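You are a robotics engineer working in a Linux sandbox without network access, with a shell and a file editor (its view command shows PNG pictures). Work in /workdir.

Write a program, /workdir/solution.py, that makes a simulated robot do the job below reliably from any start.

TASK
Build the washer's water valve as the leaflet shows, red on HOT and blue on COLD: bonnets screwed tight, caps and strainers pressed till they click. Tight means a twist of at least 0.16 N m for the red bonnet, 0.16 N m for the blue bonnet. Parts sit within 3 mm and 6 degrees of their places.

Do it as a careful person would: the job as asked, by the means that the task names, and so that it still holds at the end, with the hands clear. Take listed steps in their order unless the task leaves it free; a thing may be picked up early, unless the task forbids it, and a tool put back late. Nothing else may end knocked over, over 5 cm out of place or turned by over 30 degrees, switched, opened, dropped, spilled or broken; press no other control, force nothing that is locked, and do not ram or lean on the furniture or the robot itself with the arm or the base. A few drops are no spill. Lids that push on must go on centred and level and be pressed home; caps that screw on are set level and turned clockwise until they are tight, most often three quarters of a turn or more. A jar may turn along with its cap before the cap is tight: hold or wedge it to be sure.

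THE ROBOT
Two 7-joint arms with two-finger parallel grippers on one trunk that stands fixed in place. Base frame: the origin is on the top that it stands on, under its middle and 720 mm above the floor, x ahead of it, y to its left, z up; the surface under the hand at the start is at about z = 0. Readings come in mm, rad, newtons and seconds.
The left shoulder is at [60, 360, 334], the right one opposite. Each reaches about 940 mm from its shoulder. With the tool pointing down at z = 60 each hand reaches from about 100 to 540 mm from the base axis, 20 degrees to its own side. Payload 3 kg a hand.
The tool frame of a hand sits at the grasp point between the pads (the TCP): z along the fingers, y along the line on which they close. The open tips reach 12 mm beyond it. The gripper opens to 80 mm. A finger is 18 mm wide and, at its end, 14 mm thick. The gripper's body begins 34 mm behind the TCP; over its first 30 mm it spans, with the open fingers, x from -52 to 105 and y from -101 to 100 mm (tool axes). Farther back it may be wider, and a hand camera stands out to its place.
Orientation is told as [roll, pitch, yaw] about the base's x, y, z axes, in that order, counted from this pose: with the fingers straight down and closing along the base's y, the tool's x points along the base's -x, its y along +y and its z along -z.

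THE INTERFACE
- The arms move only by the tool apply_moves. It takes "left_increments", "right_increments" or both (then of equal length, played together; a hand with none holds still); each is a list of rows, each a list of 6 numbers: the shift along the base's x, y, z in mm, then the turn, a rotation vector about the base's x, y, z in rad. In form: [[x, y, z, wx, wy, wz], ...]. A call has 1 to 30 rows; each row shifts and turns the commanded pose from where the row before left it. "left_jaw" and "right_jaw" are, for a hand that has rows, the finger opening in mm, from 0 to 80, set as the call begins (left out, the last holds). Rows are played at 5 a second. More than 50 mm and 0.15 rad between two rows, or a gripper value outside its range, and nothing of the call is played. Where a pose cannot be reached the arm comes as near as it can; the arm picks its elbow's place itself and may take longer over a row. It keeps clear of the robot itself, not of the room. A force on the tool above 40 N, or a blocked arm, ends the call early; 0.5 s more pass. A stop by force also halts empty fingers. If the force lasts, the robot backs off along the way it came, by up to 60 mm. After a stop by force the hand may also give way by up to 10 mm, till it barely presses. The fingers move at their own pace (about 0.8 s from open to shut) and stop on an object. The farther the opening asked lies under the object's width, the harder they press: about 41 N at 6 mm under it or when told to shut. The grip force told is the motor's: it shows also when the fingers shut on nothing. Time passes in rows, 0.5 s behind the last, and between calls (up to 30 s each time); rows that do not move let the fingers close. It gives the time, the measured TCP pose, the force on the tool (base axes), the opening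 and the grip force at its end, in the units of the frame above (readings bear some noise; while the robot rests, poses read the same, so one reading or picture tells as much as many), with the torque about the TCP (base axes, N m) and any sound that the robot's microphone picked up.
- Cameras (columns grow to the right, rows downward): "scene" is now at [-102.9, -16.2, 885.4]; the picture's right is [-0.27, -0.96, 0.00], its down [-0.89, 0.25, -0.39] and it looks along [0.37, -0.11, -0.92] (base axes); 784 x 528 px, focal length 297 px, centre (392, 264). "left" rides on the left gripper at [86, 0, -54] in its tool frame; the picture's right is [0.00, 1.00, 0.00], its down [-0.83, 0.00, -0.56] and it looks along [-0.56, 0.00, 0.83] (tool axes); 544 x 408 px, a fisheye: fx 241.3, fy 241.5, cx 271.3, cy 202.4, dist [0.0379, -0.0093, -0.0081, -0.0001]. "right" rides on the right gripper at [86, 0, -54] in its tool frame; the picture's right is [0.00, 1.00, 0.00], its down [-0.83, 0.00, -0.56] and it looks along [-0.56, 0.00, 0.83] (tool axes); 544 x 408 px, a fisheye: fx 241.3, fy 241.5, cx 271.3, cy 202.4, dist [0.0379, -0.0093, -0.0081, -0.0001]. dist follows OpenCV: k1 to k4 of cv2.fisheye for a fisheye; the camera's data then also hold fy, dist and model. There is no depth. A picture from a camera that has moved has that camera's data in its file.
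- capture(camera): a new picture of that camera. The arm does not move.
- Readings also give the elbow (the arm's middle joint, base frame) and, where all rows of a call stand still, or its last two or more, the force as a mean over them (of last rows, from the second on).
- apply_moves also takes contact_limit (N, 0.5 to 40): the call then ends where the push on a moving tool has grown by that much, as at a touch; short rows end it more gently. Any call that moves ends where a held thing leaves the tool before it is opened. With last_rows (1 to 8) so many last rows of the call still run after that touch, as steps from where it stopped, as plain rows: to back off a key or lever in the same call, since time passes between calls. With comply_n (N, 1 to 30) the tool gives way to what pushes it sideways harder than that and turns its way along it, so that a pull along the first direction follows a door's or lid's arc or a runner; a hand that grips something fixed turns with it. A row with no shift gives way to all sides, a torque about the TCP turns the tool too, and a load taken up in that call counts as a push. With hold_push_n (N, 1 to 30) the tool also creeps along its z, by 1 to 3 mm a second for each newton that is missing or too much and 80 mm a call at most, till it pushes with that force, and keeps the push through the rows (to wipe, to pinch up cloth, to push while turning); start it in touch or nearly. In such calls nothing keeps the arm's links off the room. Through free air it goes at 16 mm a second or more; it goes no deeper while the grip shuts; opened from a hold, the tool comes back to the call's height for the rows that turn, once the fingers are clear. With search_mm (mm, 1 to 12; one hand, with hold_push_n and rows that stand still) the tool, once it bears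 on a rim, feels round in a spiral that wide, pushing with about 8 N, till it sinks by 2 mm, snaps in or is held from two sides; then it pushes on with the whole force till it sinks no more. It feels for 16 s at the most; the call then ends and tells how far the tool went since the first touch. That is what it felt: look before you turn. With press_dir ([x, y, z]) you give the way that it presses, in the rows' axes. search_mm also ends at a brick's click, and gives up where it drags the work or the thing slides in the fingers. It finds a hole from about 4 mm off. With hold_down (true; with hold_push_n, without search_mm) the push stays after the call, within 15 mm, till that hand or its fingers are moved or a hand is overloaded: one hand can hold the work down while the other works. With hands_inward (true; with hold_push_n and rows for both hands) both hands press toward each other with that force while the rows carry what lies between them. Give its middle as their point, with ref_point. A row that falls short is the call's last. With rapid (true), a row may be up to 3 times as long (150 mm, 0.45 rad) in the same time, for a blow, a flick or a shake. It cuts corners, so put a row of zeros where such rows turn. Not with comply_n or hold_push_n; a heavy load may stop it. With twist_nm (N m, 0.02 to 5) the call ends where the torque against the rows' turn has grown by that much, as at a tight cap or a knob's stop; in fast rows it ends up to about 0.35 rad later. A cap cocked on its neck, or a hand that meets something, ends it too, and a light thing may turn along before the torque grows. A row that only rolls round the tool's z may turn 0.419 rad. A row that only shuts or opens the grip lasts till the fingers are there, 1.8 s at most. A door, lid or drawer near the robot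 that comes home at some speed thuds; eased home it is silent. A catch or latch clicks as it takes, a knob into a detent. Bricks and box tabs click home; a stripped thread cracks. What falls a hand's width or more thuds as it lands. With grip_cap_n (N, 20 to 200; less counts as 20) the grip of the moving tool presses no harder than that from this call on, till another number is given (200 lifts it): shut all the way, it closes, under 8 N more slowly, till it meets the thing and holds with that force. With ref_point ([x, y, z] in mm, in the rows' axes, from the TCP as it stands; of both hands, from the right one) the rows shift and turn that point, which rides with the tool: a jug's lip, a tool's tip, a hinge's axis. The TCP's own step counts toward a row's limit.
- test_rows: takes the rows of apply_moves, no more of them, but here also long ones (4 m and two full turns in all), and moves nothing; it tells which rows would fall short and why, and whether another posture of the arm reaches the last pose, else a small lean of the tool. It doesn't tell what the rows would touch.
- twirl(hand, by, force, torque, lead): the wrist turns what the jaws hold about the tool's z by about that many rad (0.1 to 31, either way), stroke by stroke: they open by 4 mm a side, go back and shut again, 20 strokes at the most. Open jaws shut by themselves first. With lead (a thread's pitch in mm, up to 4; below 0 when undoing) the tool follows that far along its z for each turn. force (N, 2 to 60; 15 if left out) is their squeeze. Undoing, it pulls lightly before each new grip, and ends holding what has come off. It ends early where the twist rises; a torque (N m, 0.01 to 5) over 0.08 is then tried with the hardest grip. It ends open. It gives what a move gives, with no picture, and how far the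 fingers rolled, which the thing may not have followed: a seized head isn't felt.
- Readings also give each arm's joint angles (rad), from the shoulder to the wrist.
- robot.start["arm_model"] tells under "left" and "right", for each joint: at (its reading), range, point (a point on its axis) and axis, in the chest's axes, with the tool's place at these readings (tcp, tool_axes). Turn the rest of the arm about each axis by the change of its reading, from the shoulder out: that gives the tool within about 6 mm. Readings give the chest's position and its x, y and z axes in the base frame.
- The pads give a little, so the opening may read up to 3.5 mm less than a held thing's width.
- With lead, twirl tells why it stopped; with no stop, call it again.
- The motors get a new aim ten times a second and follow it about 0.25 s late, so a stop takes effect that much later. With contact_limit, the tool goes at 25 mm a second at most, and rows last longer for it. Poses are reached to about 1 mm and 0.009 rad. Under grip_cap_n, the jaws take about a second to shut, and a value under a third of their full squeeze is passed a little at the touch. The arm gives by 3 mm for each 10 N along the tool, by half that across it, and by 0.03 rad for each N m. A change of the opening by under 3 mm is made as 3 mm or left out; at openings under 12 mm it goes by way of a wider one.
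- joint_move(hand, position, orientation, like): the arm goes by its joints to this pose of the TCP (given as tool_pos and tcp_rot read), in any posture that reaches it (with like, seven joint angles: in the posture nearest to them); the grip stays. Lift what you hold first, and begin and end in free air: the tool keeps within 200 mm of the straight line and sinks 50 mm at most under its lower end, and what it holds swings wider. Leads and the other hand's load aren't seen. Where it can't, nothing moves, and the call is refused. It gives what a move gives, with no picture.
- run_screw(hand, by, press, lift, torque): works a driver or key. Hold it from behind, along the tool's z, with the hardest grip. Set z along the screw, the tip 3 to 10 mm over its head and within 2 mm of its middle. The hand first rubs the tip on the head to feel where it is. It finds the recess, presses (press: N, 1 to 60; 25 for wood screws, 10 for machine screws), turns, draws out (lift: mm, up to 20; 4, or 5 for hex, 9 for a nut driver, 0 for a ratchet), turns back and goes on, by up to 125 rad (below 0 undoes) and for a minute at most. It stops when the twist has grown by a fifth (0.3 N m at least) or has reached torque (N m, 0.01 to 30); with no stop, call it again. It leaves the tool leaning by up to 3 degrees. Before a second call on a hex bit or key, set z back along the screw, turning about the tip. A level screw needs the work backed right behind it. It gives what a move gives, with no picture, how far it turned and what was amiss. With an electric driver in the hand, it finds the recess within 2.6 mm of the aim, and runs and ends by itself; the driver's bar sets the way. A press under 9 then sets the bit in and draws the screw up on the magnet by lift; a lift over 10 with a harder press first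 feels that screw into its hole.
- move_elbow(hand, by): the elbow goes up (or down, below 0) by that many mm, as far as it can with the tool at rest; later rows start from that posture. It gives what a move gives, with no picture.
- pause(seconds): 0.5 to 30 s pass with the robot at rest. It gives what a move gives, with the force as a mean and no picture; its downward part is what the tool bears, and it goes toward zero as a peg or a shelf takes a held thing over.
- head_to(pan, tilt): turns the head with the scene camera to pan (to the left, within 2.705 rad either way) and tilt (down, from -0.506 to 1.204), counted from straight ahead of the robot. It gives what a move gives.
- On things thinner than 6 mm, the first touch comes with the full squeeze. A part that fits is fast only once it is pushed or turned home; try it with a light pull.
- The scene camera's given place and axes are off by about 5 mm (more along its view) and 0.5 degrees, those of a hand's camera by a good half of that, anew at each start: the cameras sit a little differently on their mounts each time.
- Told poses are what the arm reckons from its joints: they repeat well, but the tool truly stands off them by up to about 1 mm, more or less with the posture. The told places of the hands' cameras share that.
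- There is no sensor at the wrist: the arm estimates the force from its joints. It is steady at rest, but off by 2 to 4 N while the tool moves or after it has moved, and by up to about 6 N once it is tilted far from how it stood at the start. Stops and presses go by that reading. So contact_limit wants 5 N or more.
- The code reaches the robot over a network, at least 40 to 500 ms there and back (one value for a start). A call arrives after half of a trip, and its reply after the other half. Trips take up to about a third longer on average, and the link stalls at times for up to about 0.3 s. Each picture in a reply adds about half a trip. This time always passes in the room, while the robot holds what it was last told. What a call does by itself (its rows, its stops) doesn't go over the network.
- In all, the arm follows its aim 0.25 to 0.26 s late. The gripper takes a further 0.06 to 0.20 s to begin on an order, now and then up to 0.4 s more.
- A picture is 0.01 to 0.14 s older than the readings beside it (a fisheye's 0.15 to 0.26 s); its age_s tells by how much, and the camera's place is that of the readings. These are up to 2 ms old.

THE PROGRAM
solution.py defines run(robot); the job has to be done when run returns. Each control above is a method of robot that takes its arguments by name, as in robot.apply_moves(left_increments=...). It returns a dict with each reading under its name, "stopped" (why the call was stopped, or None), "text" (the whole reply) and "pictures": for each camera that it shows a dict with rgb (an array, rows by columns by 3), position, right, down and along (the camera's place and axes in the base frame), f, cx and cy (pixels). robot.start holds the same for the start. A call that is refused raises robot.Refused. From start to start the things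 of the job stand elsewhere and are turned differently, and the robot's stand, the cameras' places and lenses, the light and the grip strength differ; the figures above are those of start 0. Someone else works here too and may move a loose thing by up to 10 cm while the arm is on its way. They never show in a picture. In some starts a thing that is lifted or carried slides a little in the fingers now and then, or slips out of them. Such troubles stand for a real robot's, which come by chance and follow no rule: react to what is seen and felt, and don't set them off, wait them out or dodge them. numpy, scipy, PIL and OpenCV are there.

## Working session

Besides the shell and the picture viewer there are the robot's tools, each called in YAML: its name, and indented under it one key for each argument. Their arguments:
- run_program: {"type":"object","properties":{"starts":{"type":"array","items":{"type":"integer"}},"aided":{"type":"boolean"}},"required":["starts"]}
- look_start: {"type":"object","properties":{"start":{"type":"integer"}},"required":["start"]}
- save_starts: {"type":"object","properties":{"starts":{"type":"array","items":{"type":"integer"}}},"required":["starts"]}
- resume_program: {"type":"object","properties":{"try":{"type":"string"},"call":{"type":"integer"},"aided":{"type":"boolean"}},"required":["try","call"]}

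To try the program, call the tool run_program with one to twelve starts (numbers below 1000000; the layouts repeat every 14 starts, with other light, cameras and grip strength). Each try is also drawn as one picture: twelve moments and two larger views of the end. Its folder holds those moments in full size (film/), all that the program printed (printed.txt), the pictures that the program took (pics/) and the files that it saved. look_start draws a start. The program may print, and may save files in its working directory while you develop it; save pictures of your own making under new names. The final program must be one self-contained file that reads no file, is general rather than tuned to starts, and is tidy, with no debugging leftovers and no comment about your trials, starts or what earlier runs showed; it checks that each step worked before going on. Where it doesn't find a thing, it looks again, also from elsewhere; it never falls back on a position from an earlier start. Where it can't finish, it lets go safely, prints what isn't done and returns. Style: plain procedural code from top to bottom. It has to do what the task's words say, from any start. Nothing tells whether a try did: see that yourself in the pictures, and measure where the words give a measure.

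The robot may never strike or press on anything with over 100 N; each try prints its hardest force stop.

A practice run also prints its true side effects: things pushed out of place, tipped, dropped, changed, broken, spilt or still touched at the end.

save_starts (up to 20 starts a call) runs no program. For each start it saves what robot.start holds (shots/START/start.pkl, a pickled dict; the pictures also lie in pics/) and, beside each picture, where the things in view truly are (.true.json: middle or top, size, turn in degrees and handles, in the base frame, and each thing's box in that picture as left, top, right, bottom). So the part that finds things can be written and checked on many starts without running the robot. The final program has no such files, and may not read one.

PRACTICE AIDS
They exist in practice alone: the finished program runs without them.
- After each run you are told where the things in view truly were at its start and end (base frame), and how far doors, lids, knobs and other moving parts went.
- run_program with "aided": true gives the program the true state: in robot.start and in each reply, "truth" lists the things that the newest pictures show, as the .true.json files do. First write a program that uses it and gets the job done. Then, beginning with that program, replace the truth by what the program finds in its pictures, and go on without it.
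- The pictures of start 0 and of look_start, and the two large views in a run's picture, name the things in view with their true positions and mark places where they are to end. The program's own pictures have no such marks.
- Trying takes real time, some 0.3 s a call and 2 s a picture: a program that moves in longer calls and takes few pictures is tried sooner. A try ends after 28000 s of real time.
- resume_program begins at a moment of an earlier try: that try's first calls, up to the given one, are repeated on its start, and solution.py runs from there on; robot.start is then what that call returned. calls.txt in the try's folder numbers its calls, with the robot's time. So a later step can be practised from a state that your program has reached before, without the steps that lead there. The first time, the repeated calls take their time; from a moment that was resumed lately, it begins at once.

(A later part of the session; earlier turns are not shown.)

View /workdir/a.png

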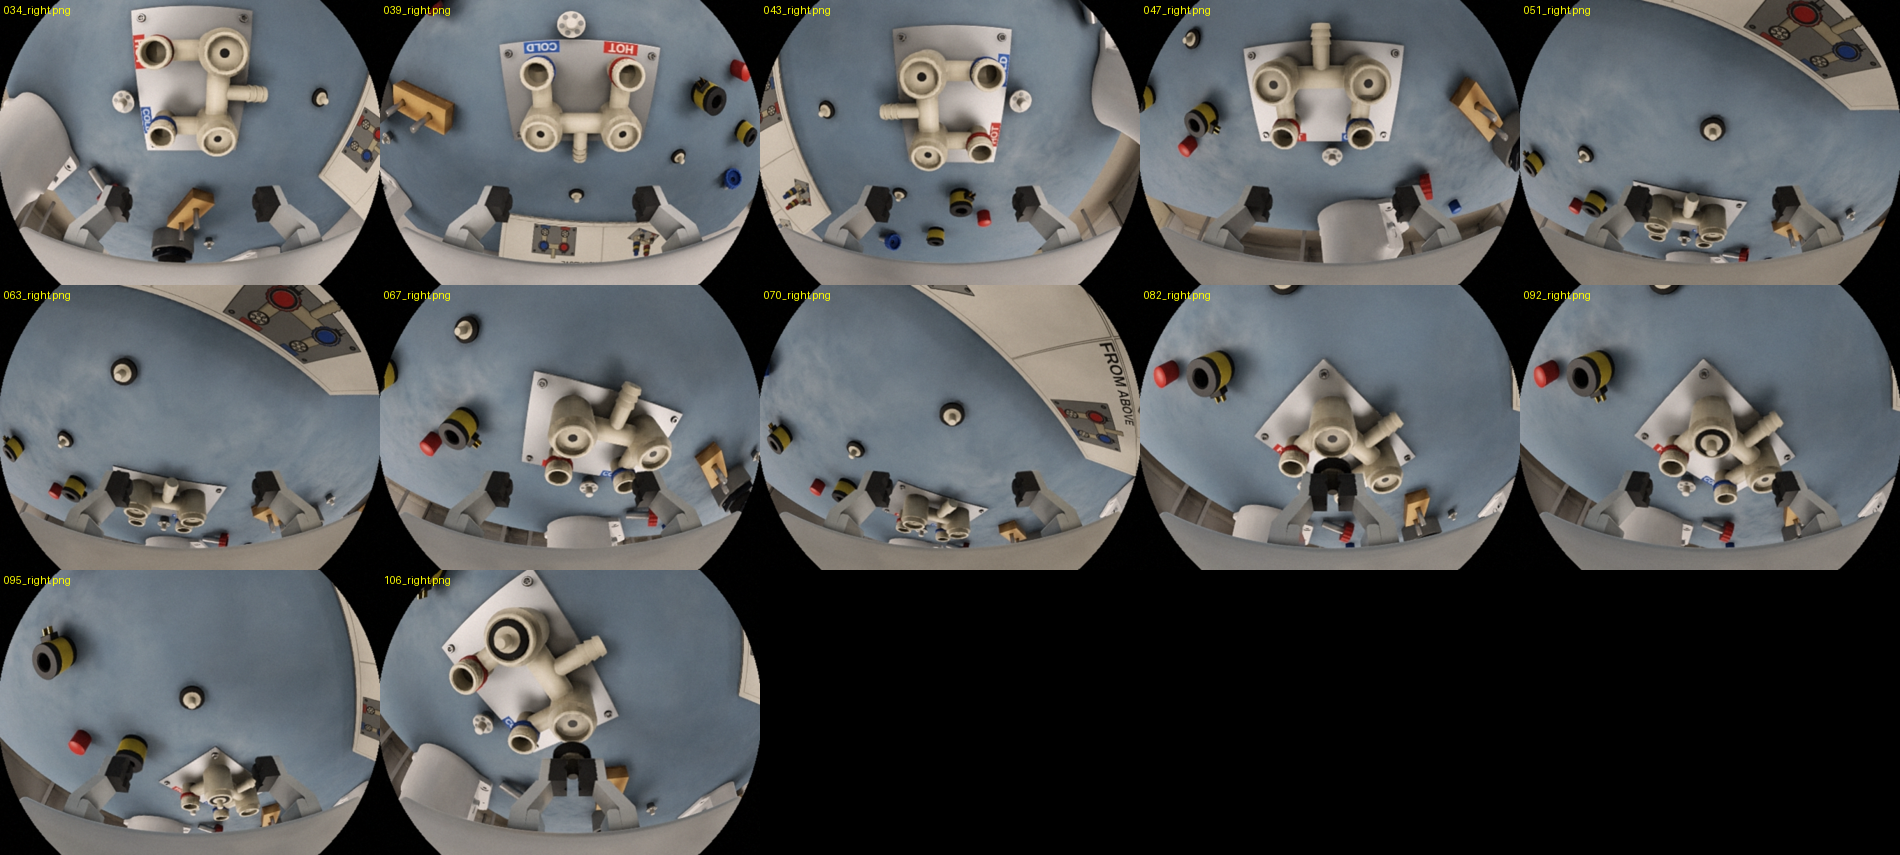

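View /workdir/b.png

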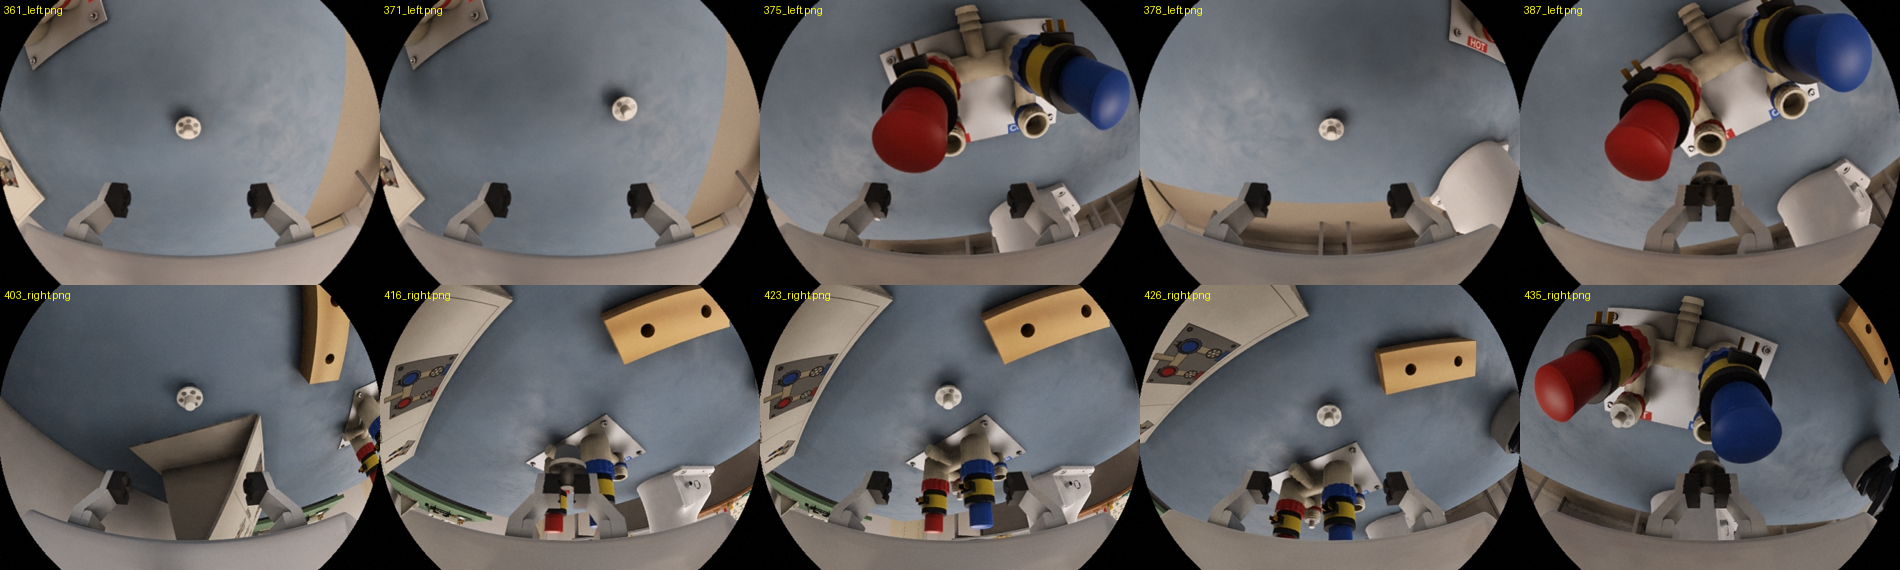

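View /workdir/c.png

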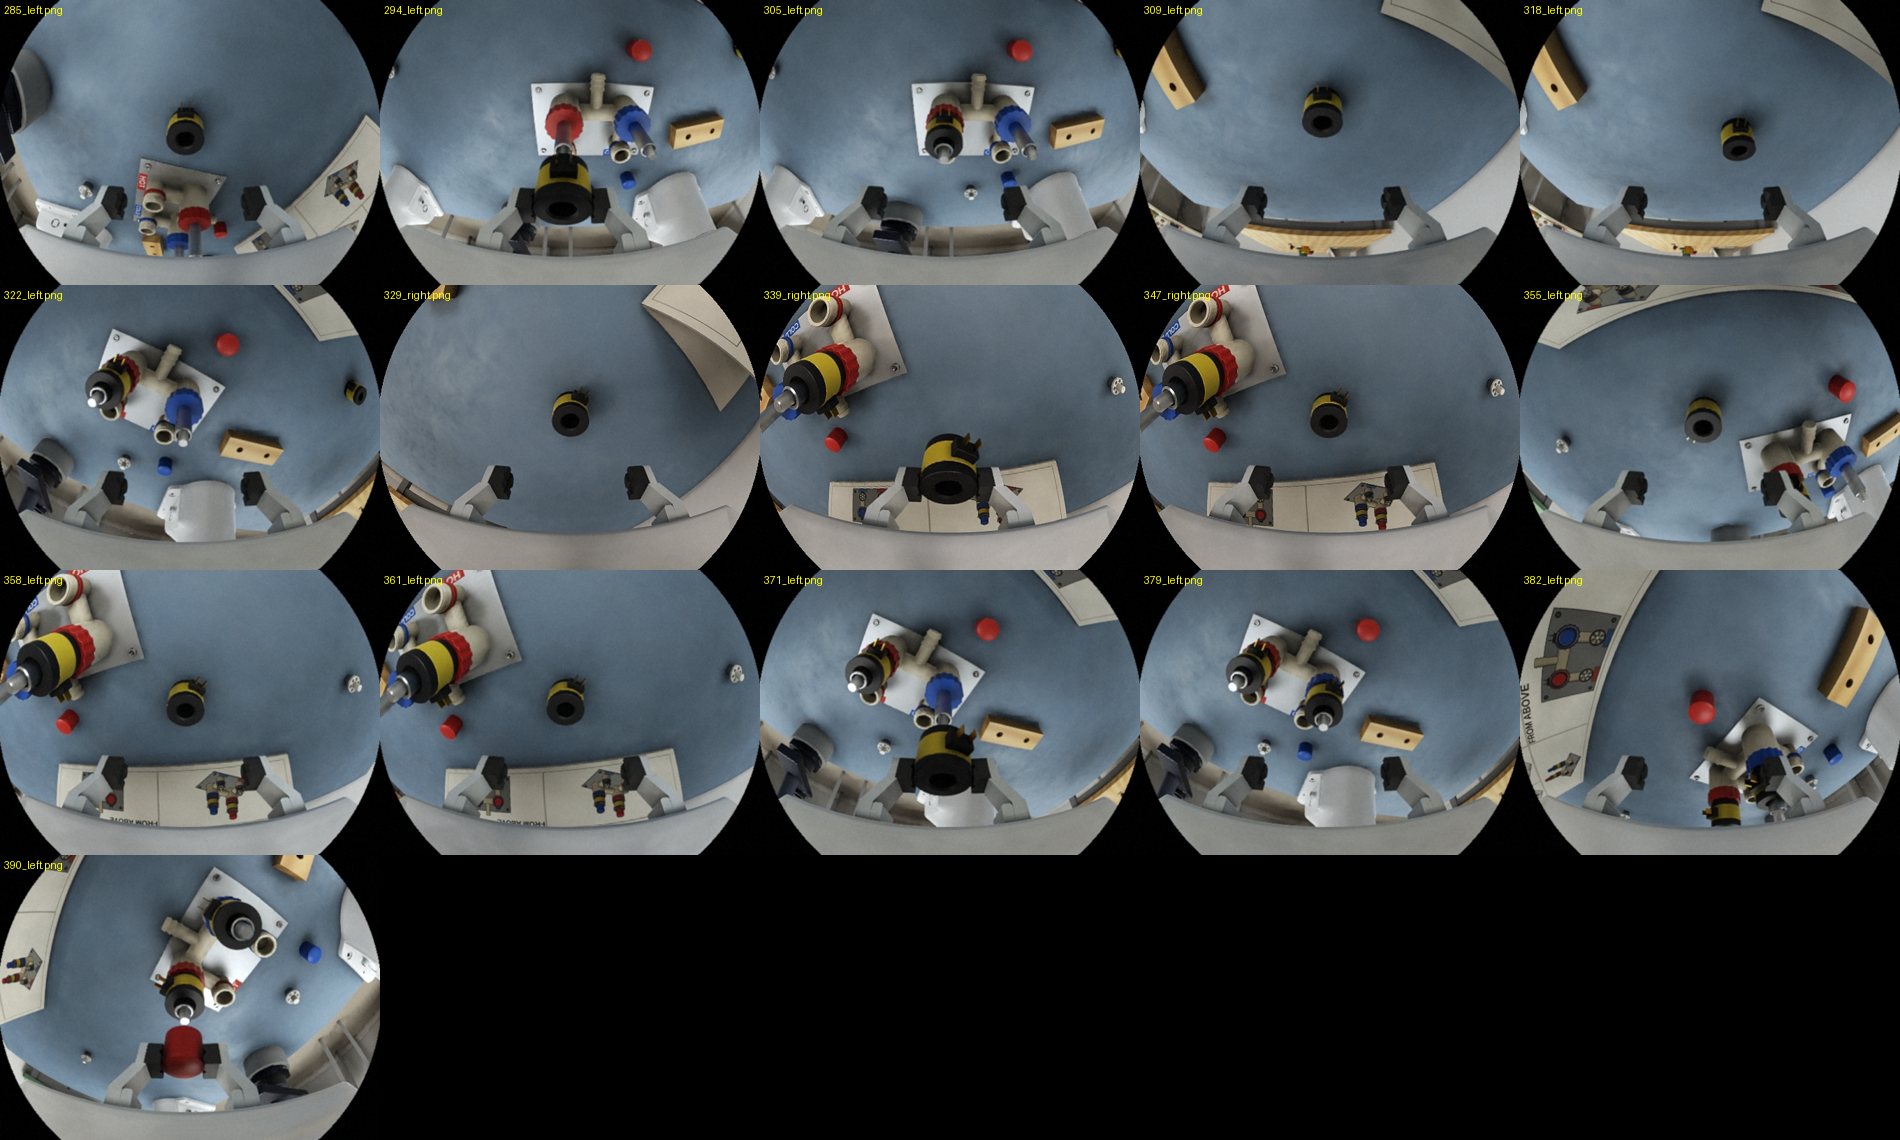

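View /workdir/m0.png

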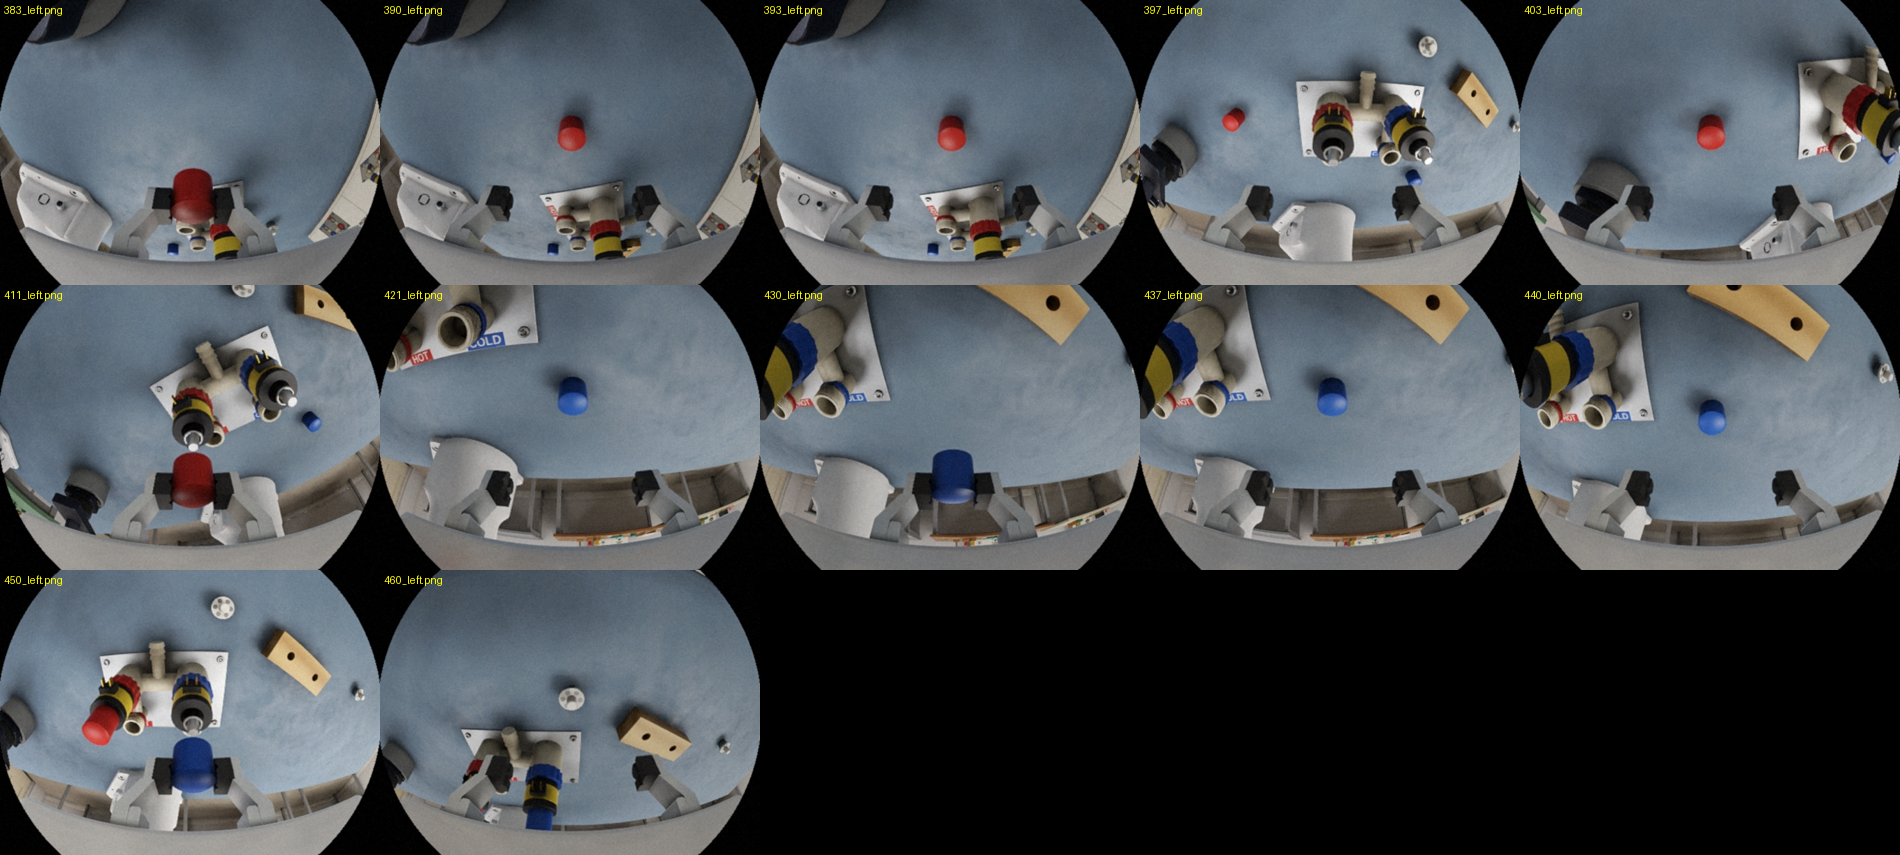

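```bash
cd /workdir; cmp solution.py runs/029_start1273/solution.py && echo "solution.py is the file that was tried"; cat runs/029_start*/printed.txt | sort | uniq -c
```

```text
solution.py is the file that was tried
     12 The valve is built.
      1 the fingers do not feel the coil where it was seen; trying again
      1 the fingers do not feel the diaphragm where it was seen; trying again
      1 the fingers do not feel the strainer where it was seen; trying again
      1 the hand has no room to fit the red cap as it holds it; trying again
```

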